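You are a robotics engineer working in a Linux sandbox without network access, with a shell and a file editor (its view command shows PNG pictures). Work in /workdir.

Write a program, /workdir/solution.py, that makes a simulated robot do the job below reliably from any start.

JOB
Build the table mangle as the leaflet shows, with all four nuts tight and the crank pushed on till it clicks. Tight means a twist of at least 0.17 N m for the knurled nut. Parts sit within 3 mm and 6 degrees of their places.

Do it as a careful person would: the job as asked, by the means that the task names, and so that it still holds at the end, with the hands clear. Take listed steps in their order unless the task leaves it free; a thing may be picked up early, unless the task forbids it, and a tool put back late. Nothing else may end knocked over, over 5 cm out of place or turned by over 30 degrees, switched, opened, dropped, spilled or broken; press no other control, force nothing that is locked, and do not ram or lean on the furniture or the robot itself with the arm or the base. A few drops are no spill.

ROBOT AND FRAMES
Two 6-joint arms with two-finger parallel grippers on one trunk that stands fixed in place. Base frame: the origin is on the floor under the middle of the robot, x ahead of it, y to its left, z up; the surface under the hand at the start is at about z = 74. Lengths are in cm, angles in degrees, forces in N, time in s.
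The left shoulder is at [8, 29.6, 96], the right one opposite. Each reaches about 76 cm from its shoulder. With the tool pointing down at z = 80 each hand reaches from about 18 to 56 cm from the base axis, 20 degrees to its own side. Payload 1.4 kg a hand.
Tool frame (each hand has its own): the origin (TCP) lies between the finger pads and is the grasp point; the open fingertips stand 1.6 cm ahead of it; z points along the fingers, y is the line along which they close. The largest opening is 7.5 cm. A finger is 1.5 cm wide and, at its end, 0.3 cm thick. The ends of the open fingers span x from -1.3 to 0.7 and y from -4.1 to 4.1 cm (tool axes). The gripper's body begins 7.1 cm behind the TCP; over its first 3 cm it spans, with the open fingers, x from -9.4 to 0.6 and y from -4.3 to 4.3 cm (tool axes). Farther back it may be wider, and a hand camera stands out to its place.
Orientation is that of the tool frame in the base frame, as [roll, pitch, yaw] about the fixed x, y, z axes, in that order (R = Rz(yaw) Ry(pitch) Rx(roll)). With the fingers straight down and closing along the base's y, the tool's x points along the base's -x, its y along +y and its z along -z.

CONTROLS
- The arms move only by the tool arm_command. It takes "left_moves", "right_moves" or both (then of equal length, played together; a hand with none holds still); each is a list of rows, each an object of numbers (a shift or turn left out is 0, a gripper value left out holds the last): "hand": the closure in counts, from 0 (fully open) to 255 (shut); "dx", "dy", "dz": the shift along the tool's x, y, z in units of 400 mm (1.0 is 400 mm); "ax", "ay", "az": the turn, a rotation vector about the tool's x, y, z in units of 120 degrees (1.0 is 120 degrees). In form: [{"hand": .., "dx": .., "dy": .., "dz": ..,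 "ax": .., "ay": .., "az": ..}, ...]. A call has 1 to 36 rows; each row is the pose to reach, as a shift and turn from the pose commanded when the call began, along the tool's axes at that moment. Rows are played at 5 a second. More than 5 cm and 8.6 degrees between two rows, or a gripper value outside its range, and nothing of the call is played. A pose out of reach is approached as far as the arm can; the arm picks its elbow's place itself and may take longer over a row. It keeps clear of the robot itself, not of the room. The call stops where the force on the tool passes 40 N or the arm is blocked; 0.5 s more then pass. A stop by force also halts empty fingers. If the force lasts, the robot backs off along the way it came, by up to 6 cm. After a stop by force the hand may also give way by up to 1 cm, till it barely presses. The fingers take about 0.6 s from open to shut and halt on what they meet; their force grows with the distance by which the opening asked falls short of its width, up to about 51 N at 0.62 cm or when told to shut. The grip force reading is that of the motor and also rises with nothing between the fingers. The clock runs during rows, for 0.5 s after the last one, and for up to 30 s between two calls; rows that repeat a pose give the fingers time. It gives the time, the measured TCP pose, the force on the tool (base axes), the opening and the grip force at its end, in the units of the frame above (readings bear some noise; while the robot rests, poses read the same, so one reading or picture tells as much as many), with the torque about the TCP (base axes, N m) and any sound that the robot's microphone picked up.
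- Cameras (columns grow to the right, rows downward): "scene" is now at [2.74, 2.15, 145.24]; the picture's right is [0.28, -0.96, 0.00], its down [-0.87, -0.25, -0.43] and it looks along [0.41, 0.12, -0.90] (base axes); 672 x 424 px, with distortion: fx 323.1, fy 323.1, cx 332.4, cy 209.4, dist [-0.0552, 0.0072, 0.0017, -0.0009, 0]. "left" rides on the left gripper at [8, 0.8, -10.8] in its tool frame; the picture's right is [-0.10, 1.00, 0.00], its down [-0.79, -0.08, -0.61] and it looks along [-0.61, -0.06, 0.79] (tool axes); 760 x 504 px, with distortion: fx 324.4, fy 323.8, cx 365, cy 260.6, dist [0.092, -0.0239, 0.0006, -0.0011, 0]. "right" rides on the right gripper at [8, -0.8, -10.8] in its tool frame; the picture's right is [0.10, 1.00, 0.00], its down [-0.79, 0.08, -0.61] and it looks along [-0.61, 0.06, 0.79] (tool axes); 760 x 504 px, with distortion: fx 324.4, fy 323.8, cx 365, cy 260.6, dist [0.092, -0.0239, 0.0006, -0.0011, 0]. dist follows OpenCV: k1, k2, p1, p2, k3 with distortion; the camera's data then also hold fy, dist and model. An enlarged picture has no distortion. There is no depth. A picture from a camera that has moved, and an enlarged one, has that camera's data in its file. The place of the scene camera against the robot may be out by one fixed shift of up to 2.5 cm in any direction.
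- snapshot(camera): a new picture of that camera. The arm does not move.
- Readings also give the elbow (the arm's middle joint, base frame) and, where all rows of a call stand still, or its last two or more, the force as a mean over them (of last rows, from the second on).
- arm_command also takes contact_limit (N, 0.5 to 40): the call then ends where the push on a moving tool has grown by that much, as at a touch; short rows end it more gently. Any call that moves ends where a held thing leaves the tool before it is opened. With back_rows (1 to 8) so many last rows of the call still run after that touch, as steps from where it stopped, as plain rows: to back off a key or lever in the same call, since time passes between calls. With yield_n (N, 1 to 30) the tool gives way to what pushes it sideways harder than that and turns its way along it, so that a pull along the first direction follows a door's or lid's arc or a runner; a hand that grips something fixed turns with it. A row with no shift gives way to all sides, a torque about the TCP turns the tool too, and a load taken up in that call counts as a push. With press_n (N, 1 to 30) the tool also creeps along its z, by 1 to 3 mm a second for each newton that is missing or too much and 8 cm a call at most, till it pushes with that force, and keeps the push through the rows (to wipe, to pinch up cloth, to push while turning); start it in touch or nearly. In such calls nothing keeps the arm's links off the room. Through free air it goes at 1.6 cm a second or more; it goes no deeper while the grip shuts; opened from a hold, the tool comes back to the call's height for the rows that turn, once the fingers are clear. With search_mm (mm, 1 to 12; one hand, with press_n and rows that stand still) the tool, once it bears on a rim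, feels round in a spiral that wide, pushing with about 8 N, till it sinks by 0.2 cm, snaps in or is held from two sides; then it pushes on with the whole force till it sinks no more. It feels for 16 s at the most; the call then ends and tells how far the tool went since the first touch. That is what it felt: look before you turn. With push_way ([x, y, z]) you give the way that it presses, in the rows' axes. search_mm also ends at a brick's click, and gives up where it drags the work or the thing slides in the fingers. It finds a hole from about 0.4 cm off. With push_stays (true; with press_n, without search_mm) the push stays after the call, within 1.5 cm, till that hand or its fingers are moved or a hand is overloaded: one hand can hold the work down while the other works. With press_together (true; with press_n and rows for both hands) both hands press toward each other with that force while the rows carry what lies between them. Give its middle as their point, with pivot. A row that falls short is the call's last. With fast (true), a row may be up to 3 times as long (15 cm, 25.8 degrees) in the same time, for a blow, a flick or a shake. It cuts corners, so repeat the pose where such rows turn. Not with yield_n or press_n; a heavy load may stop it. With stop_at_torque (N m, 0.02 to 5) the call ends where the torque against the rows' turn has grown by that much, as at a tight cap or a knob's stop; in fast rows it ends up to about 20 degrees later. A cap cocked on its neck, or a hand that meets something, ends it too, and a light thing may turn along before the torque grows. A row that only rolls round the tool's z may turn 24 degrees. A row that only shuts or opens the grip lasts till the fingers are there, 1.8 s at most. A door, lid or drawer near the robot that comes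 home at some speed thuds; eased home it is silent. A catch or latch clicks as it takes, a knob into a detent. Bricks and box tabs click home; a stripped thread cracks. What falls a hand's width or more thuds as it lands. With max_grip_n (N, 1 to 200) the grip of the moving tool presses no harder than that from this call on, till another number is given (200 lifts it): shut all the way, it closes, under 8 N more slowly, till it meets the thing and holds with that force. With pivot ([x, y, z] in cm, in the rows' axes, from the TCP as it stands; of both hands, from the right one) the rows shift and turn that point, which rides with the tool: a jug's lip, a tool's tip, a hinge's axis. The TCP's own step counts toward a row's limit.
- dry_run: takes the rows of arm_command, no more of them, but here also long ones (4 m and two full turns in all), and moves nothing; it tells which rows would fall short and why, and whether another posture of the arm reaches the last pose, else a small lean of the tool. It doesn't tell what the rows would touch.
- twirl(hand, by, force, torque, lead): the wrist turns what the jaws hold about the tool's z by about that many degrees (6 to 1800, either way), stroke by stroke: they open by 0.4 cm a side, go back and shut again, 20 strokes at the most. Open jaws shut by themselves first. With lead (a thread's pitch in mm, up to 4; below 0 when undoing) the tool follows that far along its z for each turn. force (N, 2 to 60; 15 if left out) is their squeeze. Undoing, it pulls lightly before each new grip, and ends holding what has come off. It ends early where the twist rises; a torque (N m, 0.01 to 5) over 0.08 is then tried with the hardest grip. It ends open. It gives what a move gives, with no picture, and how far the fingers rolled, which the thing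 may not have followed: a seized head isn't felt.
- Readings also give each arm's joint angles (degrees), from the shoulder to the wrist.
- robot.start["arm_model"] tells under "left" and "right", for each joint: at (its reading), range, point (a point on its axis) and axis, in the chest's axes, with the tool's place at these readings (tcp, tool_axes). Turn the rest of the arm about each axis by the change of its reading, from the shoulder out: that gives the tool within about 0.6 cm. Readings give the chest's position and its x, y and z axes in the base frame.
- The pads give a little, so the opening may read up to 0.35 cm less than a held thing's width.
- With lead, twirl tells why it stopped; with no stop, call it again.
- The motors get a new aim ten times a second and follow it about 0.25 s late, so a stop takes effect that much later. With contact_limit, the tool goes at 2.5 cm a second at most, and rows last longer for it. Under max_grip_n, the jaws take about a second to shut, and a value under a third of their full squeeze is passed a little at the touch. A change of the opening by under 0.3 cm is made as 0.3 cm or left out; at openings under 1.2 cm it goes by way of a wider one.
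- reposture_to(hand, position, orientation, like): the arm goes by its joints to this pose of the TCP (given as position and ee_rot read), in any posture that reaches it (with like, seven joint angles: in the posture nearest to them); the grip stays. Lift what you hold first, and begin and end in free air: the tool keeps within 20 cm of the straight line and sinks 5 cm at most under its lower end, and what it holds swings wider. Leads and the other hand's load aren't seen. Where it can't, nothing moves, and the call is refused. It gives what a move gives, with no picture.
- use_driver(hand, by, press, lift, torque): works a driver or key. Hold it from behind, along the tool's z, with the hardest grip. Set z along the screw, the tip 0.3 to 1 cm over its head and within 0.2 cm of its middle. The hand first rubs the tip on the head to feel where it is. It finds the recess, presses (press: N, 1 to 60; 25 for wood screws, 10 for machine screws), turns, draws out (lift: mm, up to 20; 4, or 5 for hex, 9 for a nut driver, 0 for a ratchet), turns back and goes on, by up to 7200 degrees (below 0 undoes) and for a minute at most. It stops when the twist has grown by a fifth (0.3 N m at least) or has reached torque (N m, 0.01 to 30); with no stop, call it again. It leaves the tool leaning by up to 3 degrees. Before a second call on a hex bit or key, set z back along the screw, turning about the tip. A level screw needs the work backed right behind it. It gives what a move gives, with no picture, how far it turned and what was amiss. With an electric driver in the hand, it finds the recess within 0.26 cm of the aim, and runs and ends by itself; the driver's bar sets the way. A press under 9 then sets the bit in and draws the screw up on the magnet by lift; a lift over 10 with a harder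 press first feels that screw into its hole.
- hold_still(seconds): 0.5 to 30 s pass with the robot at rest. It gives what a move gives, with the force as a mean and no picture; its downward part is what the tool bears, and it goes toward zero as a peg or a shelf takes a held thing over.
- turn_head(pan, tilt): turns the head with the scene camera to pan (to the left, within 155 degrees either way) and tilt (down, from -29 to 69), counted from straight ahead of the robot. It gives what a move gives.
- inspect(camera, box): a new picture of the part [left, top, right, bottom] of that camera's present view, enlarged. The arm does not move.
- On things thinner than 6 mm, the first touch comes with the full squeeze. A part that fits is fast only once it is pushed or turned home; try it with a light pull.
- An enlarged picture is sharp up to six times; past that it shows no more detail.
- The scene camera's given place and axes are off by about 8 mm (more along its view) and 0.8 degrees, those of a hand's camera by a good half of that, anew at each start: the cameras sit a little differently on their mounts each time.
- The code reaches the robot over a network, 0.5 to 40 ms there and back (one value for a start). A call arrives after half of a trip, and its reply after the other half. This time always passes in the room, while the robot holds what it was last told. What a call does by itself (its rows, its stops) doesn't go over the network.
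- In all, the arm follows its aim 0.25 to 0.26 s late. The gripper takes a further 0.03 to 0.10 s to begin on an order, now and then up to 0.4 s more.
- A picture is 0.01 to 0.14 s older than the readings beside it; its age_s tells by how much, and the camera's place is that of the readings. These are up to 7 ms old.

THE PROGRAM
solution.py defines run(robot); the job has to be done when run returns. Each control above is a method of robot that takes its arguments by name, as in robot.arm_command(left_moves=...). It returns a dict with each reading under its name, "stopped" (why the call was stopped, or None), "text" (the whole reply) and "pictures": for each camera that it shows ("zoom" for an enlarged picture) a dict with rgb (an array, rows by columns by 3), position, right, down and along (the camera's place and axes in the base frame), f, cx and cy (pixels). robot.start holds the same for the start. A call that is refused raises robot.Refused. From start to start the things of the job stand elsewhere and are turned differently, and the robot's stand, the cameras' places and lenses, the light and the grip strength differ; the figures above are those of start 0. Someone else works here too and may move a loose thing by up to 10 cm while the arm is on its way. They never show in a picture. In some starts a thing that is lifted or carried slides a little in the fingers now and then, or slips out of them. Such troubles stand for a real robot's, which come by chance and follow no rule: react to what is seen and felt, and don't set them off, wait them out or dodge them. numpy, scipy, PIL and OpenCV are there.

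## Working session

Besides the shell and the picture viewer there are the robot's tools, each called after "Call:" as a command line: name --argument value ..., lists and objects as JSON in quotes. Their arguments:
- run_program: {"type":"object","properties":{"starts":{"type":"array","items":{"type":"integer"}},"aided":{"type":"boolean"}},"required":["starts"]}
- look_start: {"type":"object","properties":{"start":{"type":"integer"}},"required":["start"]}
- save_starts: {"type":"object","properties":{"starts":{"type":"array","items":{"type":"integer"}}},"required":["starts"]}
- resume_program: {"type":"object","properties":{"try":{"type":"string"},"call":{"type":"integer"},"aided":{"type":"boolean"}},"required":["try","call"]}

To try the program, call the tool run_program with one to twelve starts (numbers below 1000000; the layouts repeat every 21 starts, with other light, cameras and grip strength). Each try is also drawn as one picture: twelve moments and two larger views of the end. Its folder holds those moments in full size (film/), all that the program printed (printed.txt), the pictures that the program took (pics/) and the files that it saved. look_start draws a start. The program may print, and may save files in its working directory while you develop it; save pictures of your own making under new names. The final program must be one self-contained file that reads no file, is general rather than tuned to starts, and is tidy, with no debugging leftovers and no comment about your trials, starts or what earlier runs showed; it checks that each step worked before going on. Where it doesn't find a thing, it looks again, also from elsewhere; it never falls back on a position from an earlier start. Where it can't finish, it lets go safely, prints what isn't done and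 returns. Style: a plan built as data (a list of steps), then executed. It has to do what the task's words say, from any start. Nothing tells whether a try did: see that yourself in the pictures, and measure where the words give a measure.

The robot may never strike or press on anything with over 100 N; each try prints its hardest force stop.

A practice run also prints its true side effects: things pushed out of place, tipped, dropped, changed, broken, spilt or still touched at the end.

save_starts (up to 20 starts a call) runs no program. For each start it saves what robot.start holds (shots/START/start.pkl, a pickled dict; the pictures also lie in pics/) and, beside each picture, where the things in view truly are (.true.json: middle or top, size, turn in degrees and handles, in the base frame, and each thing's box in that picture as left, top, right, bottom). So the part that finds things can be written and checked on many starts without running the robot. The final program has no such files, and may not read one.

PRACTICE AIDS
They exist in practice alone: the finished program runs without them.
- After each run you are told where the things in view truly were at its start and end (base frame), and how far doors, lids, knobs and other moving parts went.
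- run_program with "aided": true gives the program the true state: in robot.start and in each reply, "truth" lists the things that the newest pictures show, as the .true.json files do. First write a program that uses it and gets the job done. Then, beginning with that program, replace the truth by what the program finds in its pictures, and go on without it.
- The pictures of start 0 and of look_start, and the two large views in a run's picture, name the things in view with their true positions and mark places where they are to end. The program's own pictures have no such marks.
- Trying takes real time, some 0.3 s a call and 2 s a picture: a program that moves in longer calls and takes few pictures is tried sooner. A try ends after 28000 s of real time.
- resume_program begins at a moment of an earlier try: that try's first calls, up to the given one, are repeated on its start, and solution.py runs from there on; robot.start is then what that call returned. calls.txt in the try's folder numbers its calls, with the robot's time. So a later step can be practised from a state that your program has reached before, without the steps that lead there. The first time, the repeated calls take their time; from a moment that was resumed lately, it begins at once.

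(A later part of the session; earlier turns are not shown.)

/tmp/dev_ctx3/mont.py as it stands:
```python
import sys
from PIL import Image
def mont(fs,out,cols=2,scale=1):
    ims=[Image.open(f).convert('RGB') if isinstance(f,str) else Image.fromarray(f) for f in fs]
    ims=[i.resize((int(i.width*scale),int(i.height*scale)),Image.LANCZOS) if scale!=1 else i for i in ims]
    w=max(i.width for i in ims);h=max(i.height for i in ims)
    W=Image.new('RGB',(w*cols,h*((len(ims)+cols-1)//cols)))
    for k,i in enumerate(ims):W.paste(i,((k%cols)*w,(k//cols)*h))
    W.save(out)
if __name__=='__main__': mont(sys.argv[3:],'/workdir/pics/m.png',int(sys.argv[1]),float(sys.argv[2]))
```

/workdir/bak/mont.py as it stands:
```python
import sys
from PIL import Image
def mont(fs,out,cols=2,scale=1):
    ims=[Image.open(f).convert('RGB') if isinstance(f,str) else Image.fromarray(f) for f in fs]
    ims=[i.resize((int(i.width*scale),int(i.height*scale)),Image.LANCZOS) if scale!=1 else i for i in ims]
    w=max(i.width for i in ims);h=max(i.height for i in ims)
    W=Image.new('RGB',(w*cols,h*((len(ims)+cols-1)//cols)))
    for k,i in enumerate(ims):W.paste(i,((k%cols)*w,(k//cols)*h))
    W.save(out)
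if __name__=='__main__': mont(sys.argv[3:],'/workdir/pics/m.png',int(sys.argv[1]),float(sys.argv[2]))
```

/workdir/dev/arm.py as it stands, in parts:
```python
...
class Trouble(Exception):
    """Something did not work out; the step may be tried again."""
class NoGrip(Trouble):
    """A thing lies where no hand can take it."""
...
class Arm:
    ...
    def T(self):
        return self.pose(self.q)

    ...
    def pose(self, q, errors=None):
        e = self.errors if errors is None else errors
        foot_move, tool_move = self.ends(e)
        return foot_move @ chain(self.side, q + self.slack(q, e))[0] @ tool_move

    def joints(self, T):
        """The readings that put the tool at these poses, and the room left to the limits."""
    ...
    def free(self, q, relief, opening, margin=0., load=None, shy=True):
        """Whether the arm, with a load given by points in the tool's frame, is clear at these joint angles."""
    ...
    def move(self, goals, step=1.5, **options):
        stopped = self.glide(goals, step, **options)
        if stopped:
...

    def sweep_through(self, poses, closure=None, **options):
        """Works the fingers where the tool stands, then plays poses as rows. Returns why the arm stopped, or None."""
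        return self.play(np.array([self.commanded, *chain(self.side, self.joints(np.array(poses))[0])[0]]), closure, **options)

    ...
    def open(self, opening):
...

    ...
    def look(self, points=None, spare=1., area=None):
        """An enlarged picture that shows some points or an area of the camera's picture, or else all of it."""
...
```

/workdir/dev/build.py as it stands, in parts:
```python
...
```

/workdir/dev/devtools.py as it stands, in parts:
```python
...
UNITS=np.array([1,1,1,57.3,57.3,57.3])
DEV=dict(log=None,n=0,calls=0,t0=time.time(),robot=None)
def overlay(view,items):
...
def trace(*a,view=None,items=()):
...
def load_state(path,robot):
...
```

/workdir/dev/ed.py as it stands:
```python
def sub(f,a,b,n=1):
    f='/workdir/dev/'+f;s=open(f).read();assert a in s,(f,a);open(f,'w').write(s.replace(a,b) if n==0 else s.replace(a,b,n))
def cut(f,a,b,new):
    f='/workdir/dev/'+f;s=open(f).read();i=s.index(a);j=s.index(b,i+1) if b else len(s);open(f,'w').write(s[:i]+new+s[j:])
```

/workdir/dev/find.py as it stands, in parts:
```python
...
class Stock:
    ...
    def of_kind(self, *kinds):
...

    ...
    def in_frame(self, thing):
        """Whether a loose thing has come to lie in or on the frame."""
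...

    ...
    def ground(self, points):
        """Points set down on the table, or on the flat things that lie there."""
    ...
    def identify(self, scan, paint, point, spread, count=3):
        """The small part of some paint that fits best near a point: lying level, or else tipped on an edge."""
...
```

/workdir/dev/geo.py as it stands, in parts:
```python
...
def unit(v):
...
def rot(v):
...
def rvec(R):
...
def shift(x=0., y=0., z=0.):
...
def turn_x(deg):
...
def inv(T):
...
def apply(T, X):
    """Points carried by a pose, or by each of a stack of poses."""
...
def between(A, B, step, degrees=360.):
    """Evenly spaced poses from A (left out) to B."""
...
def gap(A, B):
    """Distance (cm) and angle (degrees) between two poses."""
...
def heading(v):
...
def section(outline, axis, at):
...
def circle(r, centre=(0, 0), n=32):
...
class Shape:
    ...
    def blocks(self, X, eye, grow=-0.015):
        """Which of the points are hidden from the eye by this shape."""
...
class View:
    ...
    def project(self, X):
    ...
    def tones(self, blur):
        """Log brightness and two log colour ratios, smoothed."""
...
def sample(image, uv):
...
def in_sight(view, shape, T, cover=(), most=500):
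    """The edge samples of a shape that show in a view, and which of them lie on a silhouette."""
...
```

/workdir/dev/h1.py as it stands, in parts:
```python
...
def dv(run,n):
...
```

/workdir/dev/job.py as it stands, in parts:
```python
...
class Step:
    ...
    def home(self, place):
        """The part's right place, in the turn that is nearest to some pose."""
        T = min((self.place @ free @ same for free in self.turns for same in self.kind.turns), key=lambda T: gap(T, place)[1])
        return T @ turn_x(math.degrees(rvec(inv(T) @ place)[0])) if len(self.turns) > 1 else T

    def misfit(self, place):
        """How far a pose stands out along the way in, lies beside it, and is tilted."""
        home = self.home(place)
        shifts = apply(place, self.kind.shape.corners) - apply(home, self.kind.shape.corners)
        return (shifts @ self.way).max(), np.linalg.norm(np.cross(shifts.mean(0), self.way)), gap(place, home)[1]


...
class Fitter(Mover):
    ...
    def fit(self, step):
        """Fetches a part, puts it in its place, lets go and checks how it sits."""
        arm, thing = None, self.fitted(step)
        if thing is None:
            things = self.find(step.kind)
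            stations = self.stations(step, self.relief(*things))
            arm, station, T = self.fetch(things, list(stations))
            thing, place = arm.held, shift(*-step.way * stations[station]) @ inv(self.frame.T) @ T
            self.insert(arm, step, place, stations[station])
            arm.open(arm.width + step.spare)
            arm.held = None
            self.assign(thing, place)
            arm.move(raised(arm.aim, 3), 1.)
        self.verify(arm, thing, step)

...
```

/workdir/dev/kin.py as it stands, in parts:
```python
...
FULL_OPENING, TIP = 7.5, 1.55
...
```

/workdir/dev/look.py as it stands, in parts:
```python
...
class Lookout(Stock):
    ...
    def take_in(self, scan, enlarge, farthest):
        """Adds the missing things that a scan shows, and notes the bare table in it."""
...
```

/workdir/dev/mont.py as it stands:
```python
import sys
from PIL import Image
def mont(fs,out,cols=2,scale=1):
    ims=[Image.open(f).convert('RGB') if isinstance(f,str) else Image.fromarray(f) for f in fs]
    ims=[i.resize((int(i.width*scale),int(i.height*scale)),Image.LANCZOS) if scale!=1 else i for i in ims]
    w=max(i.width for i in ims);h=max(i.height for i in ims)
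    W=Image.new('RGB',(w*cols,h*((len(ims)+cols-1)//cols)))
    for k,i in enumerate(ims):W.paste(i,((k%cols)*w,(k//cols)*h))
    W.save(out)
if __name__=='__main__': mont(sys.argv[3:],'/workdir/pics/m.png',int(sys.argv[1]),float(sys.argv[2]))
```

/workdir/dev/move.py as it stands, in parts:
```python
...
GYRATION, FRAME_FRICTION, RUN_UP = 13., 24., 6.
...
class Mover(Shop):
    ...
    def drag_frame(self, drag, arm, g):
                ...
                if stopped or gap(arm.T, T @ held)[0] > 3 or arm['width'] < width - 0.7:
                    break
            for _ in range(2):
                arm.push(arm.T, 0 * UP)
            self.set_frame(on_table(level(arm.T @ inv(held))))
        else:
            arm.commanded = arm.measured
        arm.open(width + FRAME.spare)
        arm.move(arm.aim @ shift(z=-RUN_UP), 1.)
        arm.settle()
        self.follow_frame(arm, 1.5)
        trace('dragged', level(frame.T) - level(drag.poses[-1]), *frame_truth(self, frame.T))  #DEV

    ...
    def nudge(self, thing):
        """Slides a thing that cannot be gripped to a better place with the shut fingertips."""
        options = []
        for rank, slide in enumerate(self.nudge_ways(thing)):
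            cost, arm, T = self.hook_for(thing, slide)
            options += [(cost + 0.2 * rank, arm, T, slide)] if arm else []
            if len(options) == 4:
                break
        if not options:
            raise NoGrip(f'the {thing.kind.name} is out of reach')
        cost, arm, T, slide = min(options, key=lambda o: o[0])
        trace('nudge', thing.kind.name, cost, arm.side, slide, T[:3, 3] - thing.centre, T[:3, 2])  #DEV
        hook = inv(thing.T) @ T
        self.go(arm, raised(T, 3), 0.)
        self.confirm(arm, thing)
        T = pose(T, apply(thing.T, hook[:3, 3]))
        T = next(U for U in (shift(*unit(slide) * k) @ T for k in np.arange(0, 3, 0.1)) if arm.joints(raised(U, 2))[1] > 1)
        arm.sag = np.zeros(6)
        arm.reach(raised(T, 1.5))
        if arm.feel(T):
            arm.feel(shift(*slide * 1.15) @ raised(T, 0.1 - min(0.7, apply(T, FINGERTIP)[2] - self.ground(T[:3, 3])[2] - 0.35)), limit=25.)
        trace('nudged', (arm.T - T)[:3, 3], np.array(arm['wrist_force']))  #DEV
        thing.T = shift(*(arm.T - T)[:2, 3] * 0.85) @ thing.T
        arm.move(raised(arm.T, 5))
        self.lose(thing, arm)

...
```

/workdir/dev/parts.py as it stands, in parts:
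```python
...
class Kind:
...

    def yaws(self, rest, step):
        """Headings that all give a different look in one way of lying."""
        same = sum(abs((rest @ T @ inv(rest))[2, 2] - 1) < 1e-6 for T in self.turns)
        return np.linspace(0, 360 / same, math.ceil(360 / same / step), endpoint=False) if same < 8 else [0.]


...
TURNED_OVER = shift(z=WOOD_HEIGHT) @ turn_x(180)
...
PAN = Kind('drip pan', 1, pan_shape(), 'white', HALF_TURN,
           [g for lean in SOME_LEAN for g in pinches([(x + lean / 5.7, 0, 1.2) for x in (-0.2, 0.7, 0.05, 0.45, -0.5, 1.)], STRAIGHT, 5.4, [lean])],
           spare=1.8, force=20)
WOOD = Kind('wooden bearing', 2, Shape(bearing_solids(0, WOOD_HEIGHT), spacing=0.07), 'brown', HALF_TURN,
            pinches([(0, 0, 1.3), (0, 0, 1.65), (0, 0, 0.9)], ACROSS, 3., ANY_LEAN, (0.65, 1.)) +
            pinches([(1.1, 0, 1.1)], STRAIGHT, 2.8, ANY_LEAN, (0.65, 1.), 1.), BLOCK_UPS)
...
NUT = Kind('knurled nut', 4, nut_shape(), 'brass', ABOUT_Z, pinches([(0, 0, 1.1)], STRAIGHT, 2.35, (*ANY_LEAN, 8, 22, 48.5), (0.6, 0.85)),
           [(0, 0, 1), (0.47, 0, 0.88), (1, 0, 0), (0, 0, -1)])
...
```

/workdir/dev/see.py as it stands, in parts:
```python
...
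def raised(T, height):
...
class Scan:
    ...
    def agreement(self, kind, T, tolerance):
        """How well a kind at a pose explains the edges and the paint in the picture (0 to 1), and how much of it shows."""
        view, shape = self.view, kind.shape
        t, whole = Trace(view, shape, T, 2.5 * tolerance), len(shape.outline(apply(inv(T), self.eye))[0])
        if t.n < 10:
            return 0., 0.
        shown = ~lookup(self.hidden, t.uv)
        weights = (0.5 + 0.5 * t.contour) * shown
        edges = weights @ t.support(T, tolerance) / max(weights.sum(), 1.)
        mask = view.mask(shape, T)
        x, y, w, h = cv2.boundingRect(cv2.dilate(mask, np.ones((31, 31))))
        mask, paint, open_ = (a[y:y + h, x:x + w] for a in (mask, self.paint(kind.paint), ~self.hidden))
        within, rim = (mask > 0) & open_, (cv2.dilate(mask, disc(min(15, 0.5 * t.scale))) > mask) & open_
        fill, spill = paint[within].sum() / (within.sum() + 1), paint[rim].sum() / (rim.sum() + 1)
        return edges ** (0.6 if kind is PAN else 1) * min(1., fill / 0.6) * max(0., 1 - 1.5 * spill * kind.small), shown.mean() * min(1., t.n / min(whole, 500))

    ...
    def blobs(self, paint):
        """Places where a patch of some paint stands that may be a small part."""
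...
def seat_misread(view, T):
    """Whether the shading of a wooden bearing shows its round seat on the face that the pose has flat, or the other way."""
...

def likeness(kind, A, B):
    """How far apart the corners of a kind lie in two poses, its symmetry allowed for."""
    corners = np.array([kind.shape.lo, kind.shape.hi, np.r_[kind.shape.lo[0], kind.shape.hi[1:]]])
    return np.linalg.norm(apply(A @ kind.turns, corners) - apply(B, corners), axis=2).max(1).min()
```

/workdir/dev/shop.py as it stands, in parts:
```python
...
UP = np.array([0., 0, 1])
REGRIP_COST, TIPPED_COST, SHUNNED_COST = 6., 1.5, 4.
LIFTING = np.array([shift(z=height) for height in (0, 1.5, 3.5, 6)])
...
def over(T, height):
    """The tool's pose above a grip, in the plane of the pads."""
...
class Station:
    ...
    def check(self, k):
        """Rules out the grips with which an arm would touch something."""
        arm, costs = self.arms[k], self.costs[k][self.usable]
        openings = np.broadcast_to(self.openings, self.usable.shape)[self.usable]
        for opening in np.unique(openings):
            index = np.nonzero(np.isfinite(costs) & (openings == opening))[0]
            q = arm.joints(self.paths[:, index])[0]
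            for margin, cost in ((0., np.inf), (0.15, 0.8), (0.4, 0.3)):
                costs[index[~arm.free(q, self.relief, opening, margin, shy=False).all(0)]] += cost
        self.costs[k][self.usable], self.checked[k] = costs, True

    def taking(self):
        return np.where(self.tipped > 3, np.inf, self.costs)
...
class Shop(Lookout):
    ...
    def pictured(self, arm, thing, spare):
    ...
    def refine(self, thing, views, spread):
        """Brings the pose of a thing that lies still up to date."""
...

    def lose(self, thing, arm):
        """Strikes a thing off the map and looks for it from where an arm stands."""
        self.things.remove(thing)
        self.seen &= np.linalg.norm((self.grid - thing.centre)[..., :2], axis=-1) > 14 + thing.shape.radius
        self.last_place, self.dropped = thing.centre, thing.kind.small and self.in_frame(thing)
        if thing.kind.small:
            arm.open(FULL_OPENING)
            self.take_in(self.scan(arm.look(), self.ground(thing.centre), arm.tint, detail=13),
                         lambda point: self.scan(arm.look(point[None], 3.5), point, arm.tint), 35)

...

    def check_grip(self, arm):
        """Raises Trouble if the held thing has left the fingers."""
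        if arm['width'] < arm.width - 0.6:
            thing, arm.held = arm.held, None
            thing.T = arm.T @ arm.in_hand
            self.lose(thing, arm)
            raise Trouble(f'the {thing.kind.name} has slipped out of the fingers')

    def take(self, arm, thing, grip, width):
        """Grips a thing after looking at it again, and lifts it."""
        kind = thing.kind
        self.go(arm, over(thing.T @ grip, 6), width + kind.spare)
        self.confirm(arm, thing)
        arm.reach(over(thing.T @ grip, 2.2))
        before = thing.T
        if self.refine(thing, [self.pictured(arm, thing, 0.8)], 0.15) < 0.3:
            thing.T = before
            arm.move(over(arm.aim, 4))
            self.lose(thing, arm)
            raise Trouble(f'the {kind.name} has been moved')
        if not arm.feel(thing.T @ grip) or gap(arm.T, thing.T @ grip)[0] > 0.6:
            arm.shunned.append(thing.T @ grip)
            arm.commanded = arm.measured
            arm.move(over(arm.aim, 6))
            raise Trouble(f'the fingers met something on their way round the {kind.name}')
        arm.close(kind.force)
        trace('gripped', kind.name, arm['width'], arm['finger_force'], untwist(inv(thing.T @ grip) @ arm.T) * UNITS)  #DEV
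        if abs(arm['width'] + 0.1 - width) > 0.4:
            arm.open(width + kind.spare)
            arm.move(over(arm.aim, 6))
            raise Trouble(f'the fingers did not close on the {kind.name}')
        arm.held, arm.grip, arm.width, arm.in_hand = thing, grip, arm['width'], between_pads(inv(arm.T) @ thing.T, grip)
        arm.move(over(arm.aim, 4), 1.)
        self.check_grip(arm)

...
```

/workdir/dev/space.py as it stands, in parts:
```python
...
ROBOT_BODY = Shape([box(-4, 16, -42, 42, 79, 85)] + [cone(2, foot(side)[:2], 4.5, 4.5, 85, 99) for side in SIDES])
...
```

```bash
cd /workdir; W=200 ./L 040_start33 0 2000 ' (side|refine|sided|held|frame|lower) ' | head -70
```

```text
c249 STEP 1 fit drip pan
c249 legs drip pan 1 .61 left leans -.01 0 [38.89 67.79 75.00] [36.62 22.57 75.40]
c253 confirm drip pan .69
c258 gripped drip pan 5.49 17.40 [-.02 .05 .03 -.20 -.09 -.07]
c265   ERR drip pan [.04 -.03 .03] tilt .40 [0]
c265 align drip pan 7.65 .73 [.44 -.22 7.53 .06 -.66 -.22] 
c265 room .67
c271   ERR drip pan [-.26 .01 .03] tilt .94 [0]
c271 align drip pan 1.70 .42 [-.42 -.05 1.83 .06 -1.18 -.16] 
c271 room .74
c275   ERR drip pan [-.20 -.04 -.03] tilt .78 [1]
c275 align drip pan .85 .28 [-.24 .05 .87 -.12 .57 0] 
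c279   ERR drip pan [-.24 0 .02] tilt .14 [1]
c279 align drip pan .85 .14 [-.08 .16 .82 .07 -.29 .08] 
c281 rocked [-.11 -.14 -.06 -.43 .83 .21] [-3.00 .70 6.30]
c283   ERR drip pan [-.21 -.02 .01] tilt .56 [1]
c283 in? [-.08 -.09 .01 -.34 -.38 -.08]
c287 fitted drip pan .57 [.01 -.07 .11 -.16 -.19 -.31] #26
c287 verify .57 (0.15 .07 .40)
c288   TRUE drip pan [.13 -.06 2.40] 0 tilt 0 [1.40 3.40]
c289 STATE 1 t=582 real=88
c289 STEP 2 fit wood
c289 legs wood 1 2.69 left leans -.04 -.02 [52.63 8.65 75.10] [32.67 10.76 87.27]
c292 confirm wood wooden bearing .60 1.55
c292 seat 2.20 8.11 8.55
c297 gripped wood 2.88 58.10 [.08 -.01 .04 .19 -.01 .02]
c297 TROUBLE a straight move leaves the reach of the arm
c304 legs wood 1 1.64 left leans 0 -.02 [52.00 11.00 75.10] [32.67 10.76 87.27]
c307 confirm wood wooden bearing .59 .48
c307 seat 2.20 9.73 11.59
c312 gripped wood 2.86 57.90 [.03 .01 -.13 .05 -.04 -.22]
c318   ERR wood [.01 .10 .11] tilt .68 [25, 1]
c318 align wood 15.59 .18 [.12 -.01 15.51 -.46 .19 .19] 
c318 room .81
c323   ERR wood [.05 .02 .09] tilt .81 [25, 0]
c323 align wood 11.85 .10 [.14 .01 11.89 -.51 .12 .28] 
c323 room .80
c328   ERR wood [-.03 -.01 .10] tilt .41 [25, 0]
c328 align wood 11.00 .08 [.05 -.01 10.90 -.10 .08 -.13] 
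c334   ERR wood [-.02 .02 .17] tilt .68 [25, 1]
c334 in? [-.03 -.03 7.77 -.36 -.13 -.40]
c339 fitted wood .60 [.03 -.04 .08 -.32 -1.31 -1.16] #46
c339 verify .60 (0.12 .04 1.78)
c340   TRUE wood [12.49 -.03 6.70] 179.00 tilt 0 [5.60 7.80]
c341 STATE 2 t=642 real=175
c341 STEP 3 fit wood
c341 legs wood 1 10.72 left leans 8.70 -15.29 [22.52 -21.86 75.69] [40.79 34.49 88.11]
c344 confirm wood wooden bearing .38 3.72
c344 TROUBLE the wood lies otherwise than it seemed
c344 TROUBLE the wood is out of reach
c344 TROUBLE the wood is out of reach
c344 TROUBLE the wood is out of reach
c344 FAILED 3 the wood is out of reach
c344 Traceback (most recent call last):
  File "solution.py", line 2537, in fetch
    return self.bring(things, goals)
           ~~~~~~~~~~^^^^^^^^^^^^^^^
  File "solution.py", line 2192, in bring
    thing, start, legs, cost = self.legs_for(things, goals)
                               ~~~~~~~~~~~~~^^^^^^^^^^^^^^^
  File "solution.py", line 2183, in legs_for
    raise NoGrip(f'no grip is to be had on the {things[0].kind.name}')
<run_path>.NoGrip: no grip is to be had on the wood

During handling of the above exception, another exception occurred:

Traceback (most recent call last):
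  File "solution.py", line 3077, in run
    try: f(robot)
         ~^^^^^^^
```

```bash
cd /workdir; grep -n "c34[1-4]" runs/040_start33/log.txt | cut -c1-160 | head; f=$(ls runs/040_start33/pics/*zoom.png | tail -1); echo $f; grep -n -A12 "STEP 3" runs/037_start33/log.txt | cut -c1-170 | head -30; cd dev;  rm -f ../pics/m.png; python3 mont.py 1 0.8 ../$f
```

```text
103:c341 STATE 2 t=642 real=175
104:c341 STEP 3 fit wooden bearing
105:c341 legs wooden bearing 1 10.72 left leans 8.70 -15.29 [22.52 -21.86 75.69] [40.79 34.49 88.11]
106:c344 confirm wooden bearing wooden bearing 0.38 3.72
107:c344 TROUBLE the wooden bearing lies otherwise than it seemed
108:c344 TROUBLE the wooden bearing is out of reach
109:c344 TROUBLE the wooden bearing is out of reach
110:c344 TROUBLE the wooden bearing is out of reach
111:c344 FAILED 3 the wooden bearing is out of reach
112:c344 Traceback (most recent call last):
runs/040_start33/pics/387_zoom.png
170:c329 STEP 3 fit wooden bearing
171-c329 legs wooden bearing 2 12.16 left leans -6.30 -30.00 [22.52 -21.86 75.69] [57.00 21.00 74.00]
172-c334 confirm wooden bearing wooden bearing 0.56 0.60
173-c334 refine wooden bearing 0.67 [-0.05 -0.00 0.07] 0.48 #57
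174-c334 seat 2.20 17.09 18.67
175-c337 refine wooden bearing 0.74 [0.22 0.10 0.01] 0.54 #58
176-c339 gripped wooden bearing 2.88 58.00 [0.07 0.10 0.12 -0.10 0.22 -0.13]
177-c344 held wooden bearing 0.74 [-0.10 0.02 -0.06 0.47 -1.79 0.13] #59
178-c347 legs wooden bearing 1 1.73 left leans -0.00 -0.14 [57.00 21.00 75.10] [40.72 34.54 87.48]
179-c350 confirm wooden bearing wooden bearing 0.60 0.99
180-c350 refine wooden bearing 0.69 [0.01 -0.01 0.03] 0.60 #60
181-c350 seat 2.20 9.33 24.31
182-c353 refine wooden bearing 0.65 [-0.01 0.09 -0.07] 0.33 #61
```

View /workdir/pics/m.png

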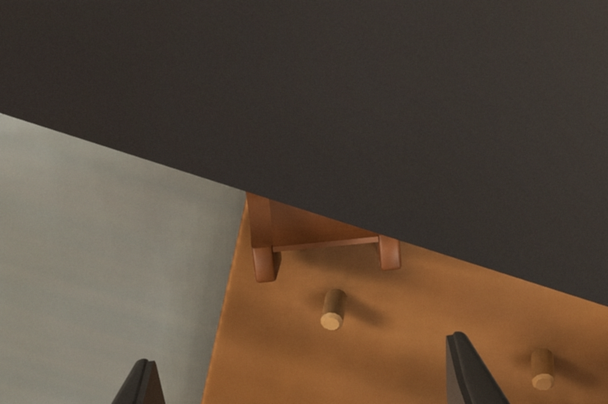

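```bash
cd /workdir/dev; cat > /tmp/e.py <<'EOF'
from ed import *
cut('shop.py',"    def lose(self","    def check_grip",'''    def lose(self, thing, arm=None):
        """Strikes a thing off the map, and looks for it from where an arm stands."""
        self.things.remove(thing)
        self.seen &= np.linalg.norm((self.grid - thing.centre)[..., :2], axis=-1) > 14 + thing.shape.radius
        self.last_place, self.dropped = thing.centre, thing.kind.small and self.in_frame(thing)
        if arm and thing.kind.small:
            arm.open(FULL_OPENING)
            self.take_in(self.scan(arm.look(), self.ground(thing.centre), arm.tint, detail=13),
                         lambda point: self.scan(arm.look(point[None], 3.5), point, arm.tint), 35)

    def rival(self, scan, thing):
        """The small part that a scan shows best near a thing, or None."""
        found = self.identify(scan, thing.kind.paint, thing.centre, 1., 4)
        for point in scan.blobs(thing.kind.paint):
            if 0.8 < np.linalg.norm((point - thing.centre)[:2]) < 3.5 and not (found and found.score > 0.5):
                found = max(found, self.identify(scan, thing.kind.paint, point, 1., 4), key=lambda t: t.score if t else 0)
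        return found

    def confirm(self, arm, thing):
        """Looks closely at a loose thing. Raises Trouble if it does not lie as the map had it."""
        kind, before = thing.kind, thing.T
        view = self.pictured(arm, thing, 2.5)
        scan = self.scan(view, thing.centre, arm.tint, thing, detail=28 if kind.small else 18)
        thing.score, shown = self.refine(thing, [view], 0.8 if kind.small else 1.), 1.
        if not self.in_frame(thing):
            thing.score, shown = scan.agreement(kind, thing.T, 0.04 if kind.small else 0.07)
            found = self.rival(scan, thing) if kind.small and shown > 0.5 else None
            trace('confirm', kind.name, thing.score, shown, *([found.kind.name, found.score, likeness(kind, found.T, thing.T)] if found else []))  #DEV
            if found and found.score > max(0.25, thing.score + 0.03):
                if kind is WOOD and found.T[:3, 2] @ before[:3, 2] < -0.5:
                    found.T = found.T @ TURNED_OVER
                moved = shift(*found.centre - apply(before, thing.shape.centre)) @ before
                if found.kind is not kind or likeness(kind, found.T, moved) > 0.9 or gap(moved, before)[0] > 2:
                    self.things[self.things.index(thing)] = found
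                    raise Trouble(f'the {kind.name} lies otherwise than it seemed')
                thing.score, thing.T = found.score, min(found.T @ kind.turns, key=lambda T: gap(T, moved)[1]) if len(kind.turns) < 3 else moved
                self.refine(thing, [view], 0.2)
        if shown < 0.2:
            thing.T = before
        elif thing.score < 0.28:
            thing.T = before
            self.lose(thing, arm)
            raise Trouble(f'the {kind.name} is no longer where it was')
        elif likeness(kind, thing.T, before) > 2.5:
            raise Trouble(f'the {kind.name} has been moved')
        elif kind is WOOD and shown > 0.8 and seat_misread(view, thing.T):
            thing.T = thing.T @ TURNED_OVER
            raise Trouble(f'the seat of the {kind.name} is on its other face')

''')
cut('shop.py',"        before = thing.T\n        if self.refine(thing, [self.pictured(arm, thing, 0.8)]","            thing.T = before\n            arm.move(over",'''        before, view = thing.T, self.pictured(arm, thing, 0.8)
        if len(in_sight(view, thing.shape, thing.T)[0]) > 40 and self.refine(thing, [view], 0.15) < 0.3:
''')
sub('shop.py',"""                costs[index[~arm.free(q, self.relief, opening, margin, shy=False).all(0)]] += cost
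""","""                costs[index[~arm.free(q, self.relief, opening, margin, shy=False).all(0)]] += cost
        eyes = (self.paths[-1] @ arm.mount)[:, :3, 3]
        costs += BLIND_COST * ROBOT_BODY.blocks(apply(self.T, self.kind.shape.centre) + 0 * eyes, eyes, 0.5)
""")
sub('shop.py',"SHUNNED_COST = 6., 1.5, 4.","SHUNNED_COST, BLIND_COST = 6., 1.5, 4., 4.")
sub('move.py',"""            raise NoGrip(f'the {thing.kind.name} is out of reach')""","""            self.lose(thing)
            raise NoGrip(f'the {thing.kind.name} is out of reach')""")
sub('arm.py',"    def sweep_through(",'''    def withdraw(self, T, step=1.):
        """Moves straight toward a pose, as far as the arm reaches."""
        way = between(self.aim, T, 0.5)
        count = np.argmin(np.r_[self.joints(way)[1] > 0.5, False])
        if count:
            self.move(way[count - 1], step)

    def sweep_through(''')
for f,a in [('shop.py',"arm.move(over(arm.aim, 4), 1.)"),('job.py',"arm.move(raised(arm.aim, 3), 1.)")]:
    sub(f,a,a.replace('arm.move','arm.withdraw').replace(', 1.)',')'),0)
sub('shop.py',"arm.move(over(","arm.withdraw(over(",0)
sub('move.py',"arm.move(raised(arm.T, 5))","arm.withdraw(raised(arm.T, 5))")
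sub('move.py',"arm.move(arm.aim @ shift(z=-RUN_UP), 1.)","arm.withdraw(arm.aim @ shift(z=-RUN_UP))")
EOF
PYTHONPATH=.:$PYTHONPATH python3 /tmp/e.py; grep -n "nut" ../runs/037_start33/log.txt | sed -n 1,14p | cut -c1-170; cat > t6.py <<'EOF'
from h1 import *
class R: start={}
shop=load_state('037_start33/state_10.pkl',R);arm=shop.left
v=dv('037_start33',145);nut=min(shop.of_kind(NUT),key=lambda t:gap(t.T,v.items[0])[0])
scan=shop.scan(v,nut.centre,arm.tint,nut,detail=28)
f=shop.identify(scan,'brass',nut.centre,1.,4);print(f.score,f.T[2,:3],nut.T[2,:3])
shop.refine(nut,[v],.8);print(scan.agreement(NUT,nut.T,.04),nut.T[2,:3])
cv2.imwrite('../pics/m.png',np.hstack([overlay(v,[(NUT.shape,f.T)]),overlay(v,[(NUT.shape,nut.T)])])[...,::-1])
EOF
rm -f ../pics/m.png; python3 t6.py
```

```text
414:c625 STEP 11 fit knurled nut
415:c625 legs knurled nut 1 0.92 left leans 13.13 -14.65 [47.01 -2.76 75.04] [35.35 9.89 94.68]
416:c628 confirm knurled nut knurled nut 0.67 0.85
417:c628 refine knurled nut 0.65 [0.00 0.02 0.15] 1.86 #145
418:c631 refine knurled nut 0.57 [-0.16 0.04 -0.13] 1.45 #146
419:c633 gripped knurled nut 2.21 57.70 [0.03 0.17 -0.05 -0.46 0.18 0.08]
421:c639 held knurled nut 0.58 [-0.03 0.02 0.57 0.03 -15.30 -0.03] #148
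422:c639   ERR knurled nut [-19.14 -5.89 21.57] tilt 15.75 [90, 0, 0]
423:c639 align knurled nut 1.90 1.21 [0.24 0.01 1.18 -0.57 -16.13 0.06] sag [0.01 0.01 0.01 0.08 -0.08 -0.05]
425:c644 held knurled nut 0.56 [-0.04 0.03 0.56 -0.00 -15.60 -0.02] #150
426:c644   ERR knurled nut [-19.25 -5.68 21.54] tilt 0.17 [90, 0, 0]
427:c644 align knurled nut 1.05 0.18 [-0.21 0.08 1.12 -0.33 -0.25 0.22] sag [0.03 0.05 0.02 0.11 -0.43 0.15]
429:c647 held knurled nut 0.58 [-0.05 0.02 0.58 0.03 -15.82 -0.02] #152
430:c647   ERR knurled nut [-19.21 -5.83 21.42] tilt 0.27 [90, 0, 0]
0.6768539345903867 [-0.  0.  1.] [0.47 0.   0.88]Traceback (most recent call last):
  File "/workdir/dev/t6.py", line 7, in <module>
    shop.refine(nut,[v],.8);print(scan.agreement(NUT,nut.T,.04),nut.T[2,:3])
    ~~~~~~~~~~~^^^^^^^^^^^^
  File "/workdir/dev/shop.py", line 123, in refine
    trace('refine', thing.kind.name, score, T[:3, 3] - thing.T[:3, 3], gap(T, thing.T)[1], view=views[0], items=[(thing.shape, T)])  #DEV
    ^^^^^
NameError: name 'trace' is not defined. Did you mean: 'Trace'? Or did you forget to import 'trace'?
```

View /workdir/pics/m.png

```text
The path /workdir/pics/m.png does not exist. Please provide a valid path.
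```

```bash
cd /workdir/dev; cat >> h1.py <<'EOF'
import builtins
builtins.UNITS=UNITS
builtins.trace=lambda *a,view=None,items=():print(*[round(x,2) if isinstance(x,float) else x for x in a]) if os.environ.get('V') else None
EOF
rm -f ../pics/m.png; python3 t6.py
```

```text
0.6768539345903867 [-0.  0.  1.] [0.47 0.   0.88]
(np.float64(0.6134315805246019), np.float64(0.96)) [ 0.47 -0.    0.88]
```

View /workdir/pics/m.png

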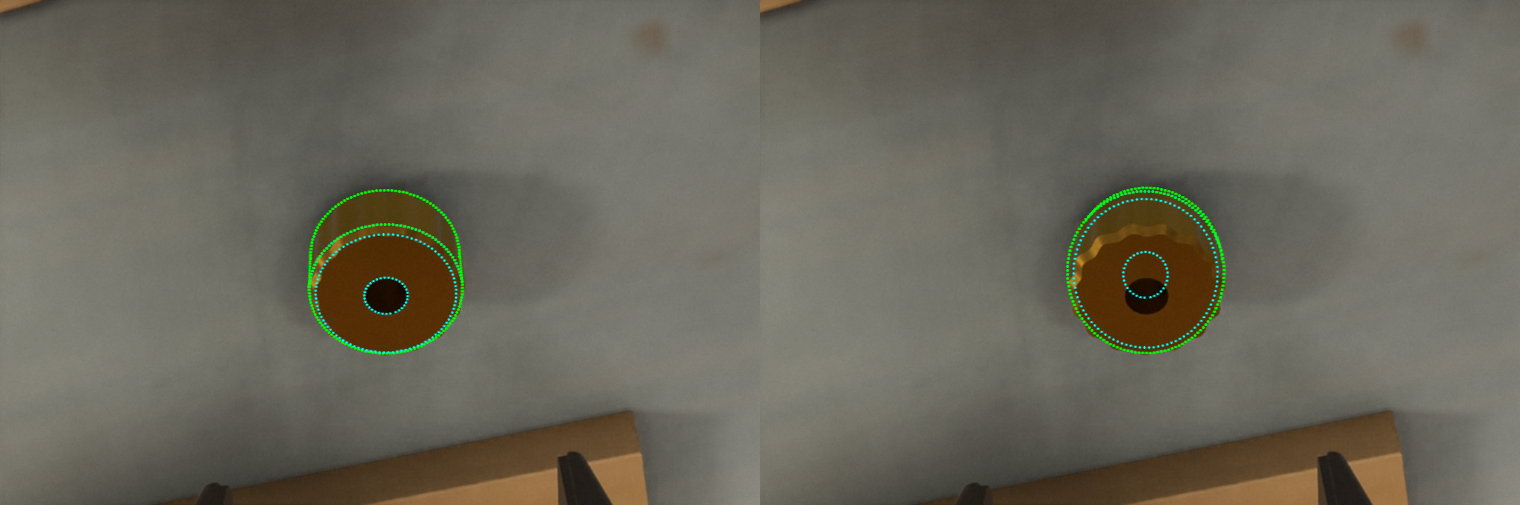

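```bash
cd /workdir/dev; cat > /tmp/e.py <<'EOF'
from ed import *
cut('shop.py',"                moved = shift(*found.centre - apply(before","                self.refine(thing, [view], 0.2)",'''                T = found.kind.nearest(found.T, before)
                if found.kind is not kind or gap(T, before)[1] > 14:
                    self.things[self.things.index(thing)] = found
                    raise Trouble(f'the {kind.name} lies otherwise than it seemed')
                thing.score, thing.T = found.score, T
''')
sub('shop.py',"elif likeness(kind, thing.T, before) > 2.5:","elif likeness(kind, thing.T, before) > (2 if kind.small else 2.5):")
sub('parts.py',"    def yaws(self, rest, step):",'''    def nearest(self, T, other):
        """Of the poses that look the same as T, the one that is turned least from another."""
        T = min(T @ self.turns, key=lambda U: gap(U, other)[1])
        axis = np.abs(unit(rvec(self.turns[1]))) if len(self.turns) > 2 else np.zeros(3)
        return T @ pose(rot(axis * rvec(inv(T) @ other)))

    def yaws(self, rest, step):''')
sub('see.py',"""        return edges ** (0.6 if kind is PAN else 1) * min(1., fill / 0.6) * max(0., 1 - 1.5 * spill * kind.small), shown.mean() * min(1., t.n / min(whole, 500))""",
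"""        edges = edges ** 0.6 if kind is PAN else edges * (0.8 + 0.25 * bore_shows(view, T)) if kind is NUT else edges
        return edges * min(1., fill / 0.6) * max(0., 1 - 1.5 * spill * kind.small), shown.mean() * min(1., t.n / min(whole, 500))""")
sub('see.py',"def likeness(kind",'''def bore_shows(view, T):
    """How clearly the bore of a nut stands out from the face round it (0 to 1)."""
    eye = apply(inv(T), view.T[:3, 3])
    if abs(unit(eye - NUT.shape.centre)[2]) < 0.35:
        return 0.6
    rings = np.array([section(circle(r, n=16), 2, NUT.shape.hi[2] * (eye[2] > 0)) for r in (0.18, 0.52)])
    bore, face = sample(view.tones(0.9), view.project(apply(T, rings)))
    return min(1., np.percentile(np.linalg.norm(bore - face, axis=1), 25) / 0.3)


def likeness(kind''')
cut('job.py',"        T = min((self.place @ free @ same","    def misfit",'''        if len(self.turns) > 1:
            return self.place @ turn_x(heading(place[1:3, 1]))
        return self.kind.nearest(self.place, place)

''')
EOF
PYTHONPATH=.:$PYTHONPATH python3 /tmp/e.py; python3 t6.py; python3 build.py e13
```

```text
0.710696631319906 [-0.  0.  1.] [0.47 0.   0.88]
(np.float64(0.5005525186032187), np.float64(0.96)) [ 0.47 -0.    0.88]
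3156 lines
```

Call:
resume_program --try "037_start33" --call 249 --aided true

```text
start 33: the program ran to its end; ended at 1048 s after 342 calls; force stops 0; side effects: none; picture: runs/041_start33/film.png
truly, at the start (base frame, cm): mangle frame middle [54.3, 24.5, 84.7], turned -3.0 degrees; drip pan middle [39.3, 68.5, 75.0], turned 133.0 degrees; drive roller middle [46.9, 42.9, 77.4], turned 97.0 degrees; top roller middle [44.5, 51.4, 77.4], turned -83.0 degrees; wooden bearing middle [22.4, -21.6, 75.8], turned 111.0 degrees; brass bearing middle [47.6, -14.7, 76.1], turned 93.0 degrees; coil spring middle [45.1, 4.4, 75.3], turned -30.0 degrees; feed board middle [39.5, -12.0, 74.6], turned -90.0 degrees; wooden bearing middle [52.7, 8.8, 75.1], turned 6.0 degrees; brass bearing middle [61.0, -12.1, 76.1], turned 100.0 degrees; coil spring middle [29.7, -15.5, 76.2], turned -17.0 degrees; feed board middle [54.0, -13.0, 74.6], turned -91.0 degrees; top rail middle [30.6, 19.3, 75.9], turned -96.0 degrees; knurled nut middle [34.8, -10.1, 75.1], turned 98.0 degrees; knurled nut middle [34.8, -18.9, 74.8], turned -42.0 degrees; knurled nut middle [48.9, -21.2, 74.8], turned 91.0 degrees
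truly, at the end (base frame, cm): mangle frame middle [36.8, 22.7, 84.7], turned 71.0 degrees; drip pan middle [36.7, 22.6, 76.4], turned -109.0 degrees; drive roller middle [36.3, 21.4, 82.2], turned -19.0 degrees; top roller middle [44.5, 51.4, 77.4], turned -83.0 degrees; brass bearing middle [47.6, -14.7, 76.1], turned 93.0 degrees; coil spring middle [45.1, 4.4, 75.3], turned -30.0 degrees; feed board middle [39.5, -12.0, 74.6], turned -90.0 degrees; wooden bearing middle [32.7, 10.9, 80.7], turned 71.0 degrees; brass bearing middle [61.0, -12.1, 76.1], turned 100.0 degrees; coil spring middle [29.7, -15.5, 76.2], turned -17.0 degrees; feed board middle [54.0, -13.0, 74.6], turned -91.0 degrees; top rail middle [24.9, 68.7, 75.9], turned -90.0 degrees; knurled nut middle [34.8, -10.1, 75.1], turned 98.0 degrees; knurled nut middle [34.8, -18.9, 74.8], turned -42.0 degrees; knurled nut middle [48.9, -21.2, 74.8], turned 91.0 degrees; knurled nut middle [47.1, -2.6, 74.8], turned 110.0 degrees
```

```bash
cd /workdir; W=170 ./L 041_start33 288 2000 ' (side|refine|sided|held|frame|lower|room|align|seat) ' | head -100
```

```text
c289   ERR drip pan [-.29 .03 .03] tilt 1.02 [0]
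c289 in? [-.14 -.04 .03 -.23 -1.15 0]
c293 fitted drip pan .60 [-.04 -.03 .06 .10 -.49 -.09] #29
c293 verify .60 (0.15 .06 .51)
c294   TRUE drip pan [.13 -.06 2.40] 0 tilt 0 [1.40 3.40]
c295 STATE 1 t=586 real=111
c295 STEP 2 fit wood
c295 legs wood 1 2.68 left leans -.04 0 [52.63 8.65 75.10] [32.67 10.75 87.31]
c298 confirm wood .62 1.00 wooden bearing .61 .03
c300 rest 0 (0.13 .10)
c304 gripped wood 2.88 58.10 [-.04 -.11 .08 -.06 .03 -.22]
c310   ERR wood [.02 .05 .11] tilt .83 [25, 1]
c315   ERR wood [-.03 .01 .12] tilt .32 [25, 0]
c320   ERR wood [.02 .07 .16] tilt .47 [25, 0]
c326   ERR wood [-.02 .02 .11] tilt 1.37 [25, 0]
c326 in? [-.02 -.04 7.71 -1.05 -.30 -.01]
c331 fitted wood .63 [.04 -.02 .01 -.05 -.38 -.16] #46
c331 verify .63 (0.02 .04 .42)
c332   TRUE wood [12.49 -.03 6.70] -179.00 tilt 0 [5.60 7.80]
c333 STATE 2 t=624 real=180
c333 STEP 3 fit wood
c333 legs wood 1 10.78 left leans 8.70 -15.30 [22.52 -21.86 75.69] [40.79 34.48 88.15]
c336 confirm wood .31 .70 wooden bearing .37 3.51
c336 TROUBLE the wood lies otherwise than it seemed
c336 nudge wood .41 right [-3.06 2.57 0] [2.30 -1.38 .94] [-.07 -.10 -.99]
c342 confirm wood .09 1.00 wooden bearing .41 4.11
c342 TROUBLE the wood lies otherwise than it seemed
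c342 legs wood 2 12.45 left leans -6.12 -30 [22.35 -21.72 75.72] [47.00 13.00 74.00]
c349 confirm wood .51 .95 wooden bearing .54 .04
c351 rest 0 (0.09 .15)
c355 gripped wood 2.88 57.80 [.06 -.07 -.03 .08 .11 -.17]
c362 legs wood 1 1.64 left leans 0 -.30 [47.00 13.00 75.10] [40.79 34.48 87.45]
c365 confirm wood .65 1.00 wooden bearing .62 .01
c370 gripped wood 2.86 58.10 [-.02 -.07 -.06 0 -.04 .22]
c376   ERR wood [-.01 -.09 .07] tilt .40 [1, 0]
c381   ERR wood [-.05 -.01 .11] tilt .94 [1, 0]
c386   ERR wood [.04 -.05 .07] tilt .99 [0, 0]
c392   ERR wood [.04 -.04 .14] tilt 2.68 [0, 0]
c392 in? [.04 .05 7.64 3.05 .19 -.31]
c397 fitted wood .55 [.01 .01 -.04 .02 .16 -.12] #69
c397 verify .55 (-.03 .01 .20)
c398   TRUE wood [-12.49 .03 6.70] 179.00 tilt 0 [5.60 7.80]
c398   TRUE wood [12.49 -.03 6.70] -179.00 tilt 0 [5.60 7.80]
c399 STATE 3 t=737 real=339
c399 STEP 4 fit drive roller
c399 legs drive roller 1 .05 left leans -.33 -.04 [46.96 42.87 77.36] [36.63 22.70 82.23]
c402 confirm drive roller .70 .39
c407 gripped drive roller 4.98 58.00 [-.05 -.01 -.12 -.14 0 .08]
c412   ERR drive roller [-.03 .05 .08] tilt 1.20 [89]
c414 rest 0 (0.09 .10)
c417   ERR drive roller [-.07 -.01 .04] tilt .62 [89]
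c421   ERR drive roller [.04 -.03 .17] tilt .31 [90]
c430   ERR drive roller [-.03 .01 .07] tilt .31 [90]
c430 in? [-.04 -.03 .07 .38 -.07 -.13]
c434 fitted drive roller .74 [-.04 -.04 .10 0 -.27 -.18] #92
c434 verify .74 (0.18 .07 .33)
c435   TRUE drive roller [1.39 -.05 8.20] 90 tilt 90 [5.60 10.80]
c436 STATE 4 t=787 real=415
c436 STEP 21 fit crank
c436 legs crank 1 9.41 left leans 30.06 29.63 [56.75 63.11 75.30] [31.65 7.95 82.18]
c440 confirm crank .63 1.00
c442 rest 0 (0.09 .10)
c446 gripped crank 2.49 58.20 [-.15 -.01 -.08 .08 -.31 -.06]
c477 legs crank 1 7.88 left leans 15.00 14.96 [56.00 15.00 75.28] [30.71 8.26 81.79]
c482 confirm crank .66 1.00
c487 gripped crank 2.49 58.30 [.12 .04 .07 -.09 .20 -.11]
c488 TROUBLE no free way for the left arm
c494 legs crank 1 7.69 left leans 15.00 14.96 [56.00 13.00 75.28] [30.71 8.26 81.79]
c497 confirm crank .68 1.00
c502 gripped crank 2.49 58.00 [.07 0 -.21 -.21 -.26 0]
c503 TROUBLE no free way for the left arm
c509 legs crank 1 7.69 left leans 15.00 14.96 [54.00 13.00 75.28] [30.71 8.26 81.79]
c512 confirm crank .70 1.00
c517 gripped crank 2.49 57.70 [-.17 -.01 -.06 -.09 .29 .07]
c518 TROUBLE no free way for the left arm
c518 FAILED 21 no free way for the left arm
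c525   TRUE drive roller [1.39 -.05 8.20] 90 tilt 90 [5.40 11.00]
c526 STATE 21 t=943 real=613
c526 STEP 22 click crank
c526 legs crank 1 4.62 left leans -10 -10.03 [55.00 13.00 75.28] [30.71 8.26 81.79]
c529 confirm crank .41 1.00
c534 gripped crank 2.49 57.60 [.01 .02 -.17 .05 -.10 -.13]
c535 TROUBLE no free way for the left arm
c541 legs crank 1 4.62 left leans -10 -10.03 [54.00 15.00 75.28] [30.71 8.26 81.79]
c544 confirm crank .42 1.00
c549 gripped crank 2.49 58.40 [.06 .16 -.19 -.12 -.11 -.24]
c550 TROUBLE no free way for the left arm
c557 legs crank 1 4.62 left leans -10 -10.03 [54.00 17.00 75.28] [30.71 8.26 81.79]
c560 confirm crank .45 1.00
c565 gripped crank 2.52 58.40 [-.09 -.10 .06 .14 -.22 -.03]
c566 TROUBLE no free way for the left arm
c573 legs crank 1 4.62 left leans -10 -10.03 [54.00 19.00 75.28] [30.71 8.26 81.79]
c576 confirm crank .40 1.00
c581 gripped crank 2.49 58.00 [-.06 .02 -.07 .04 .30 .08]
c582 TROUBLE no free way for the left arm
c582 FAILED 22 no free way for the left arm
c590   TRUE drive roller [1.39 -.05 8.20] 90 tilt 90 [5.30 11.10]
c591 STATE 22 t=1048 real=736
c591 END real=736
```

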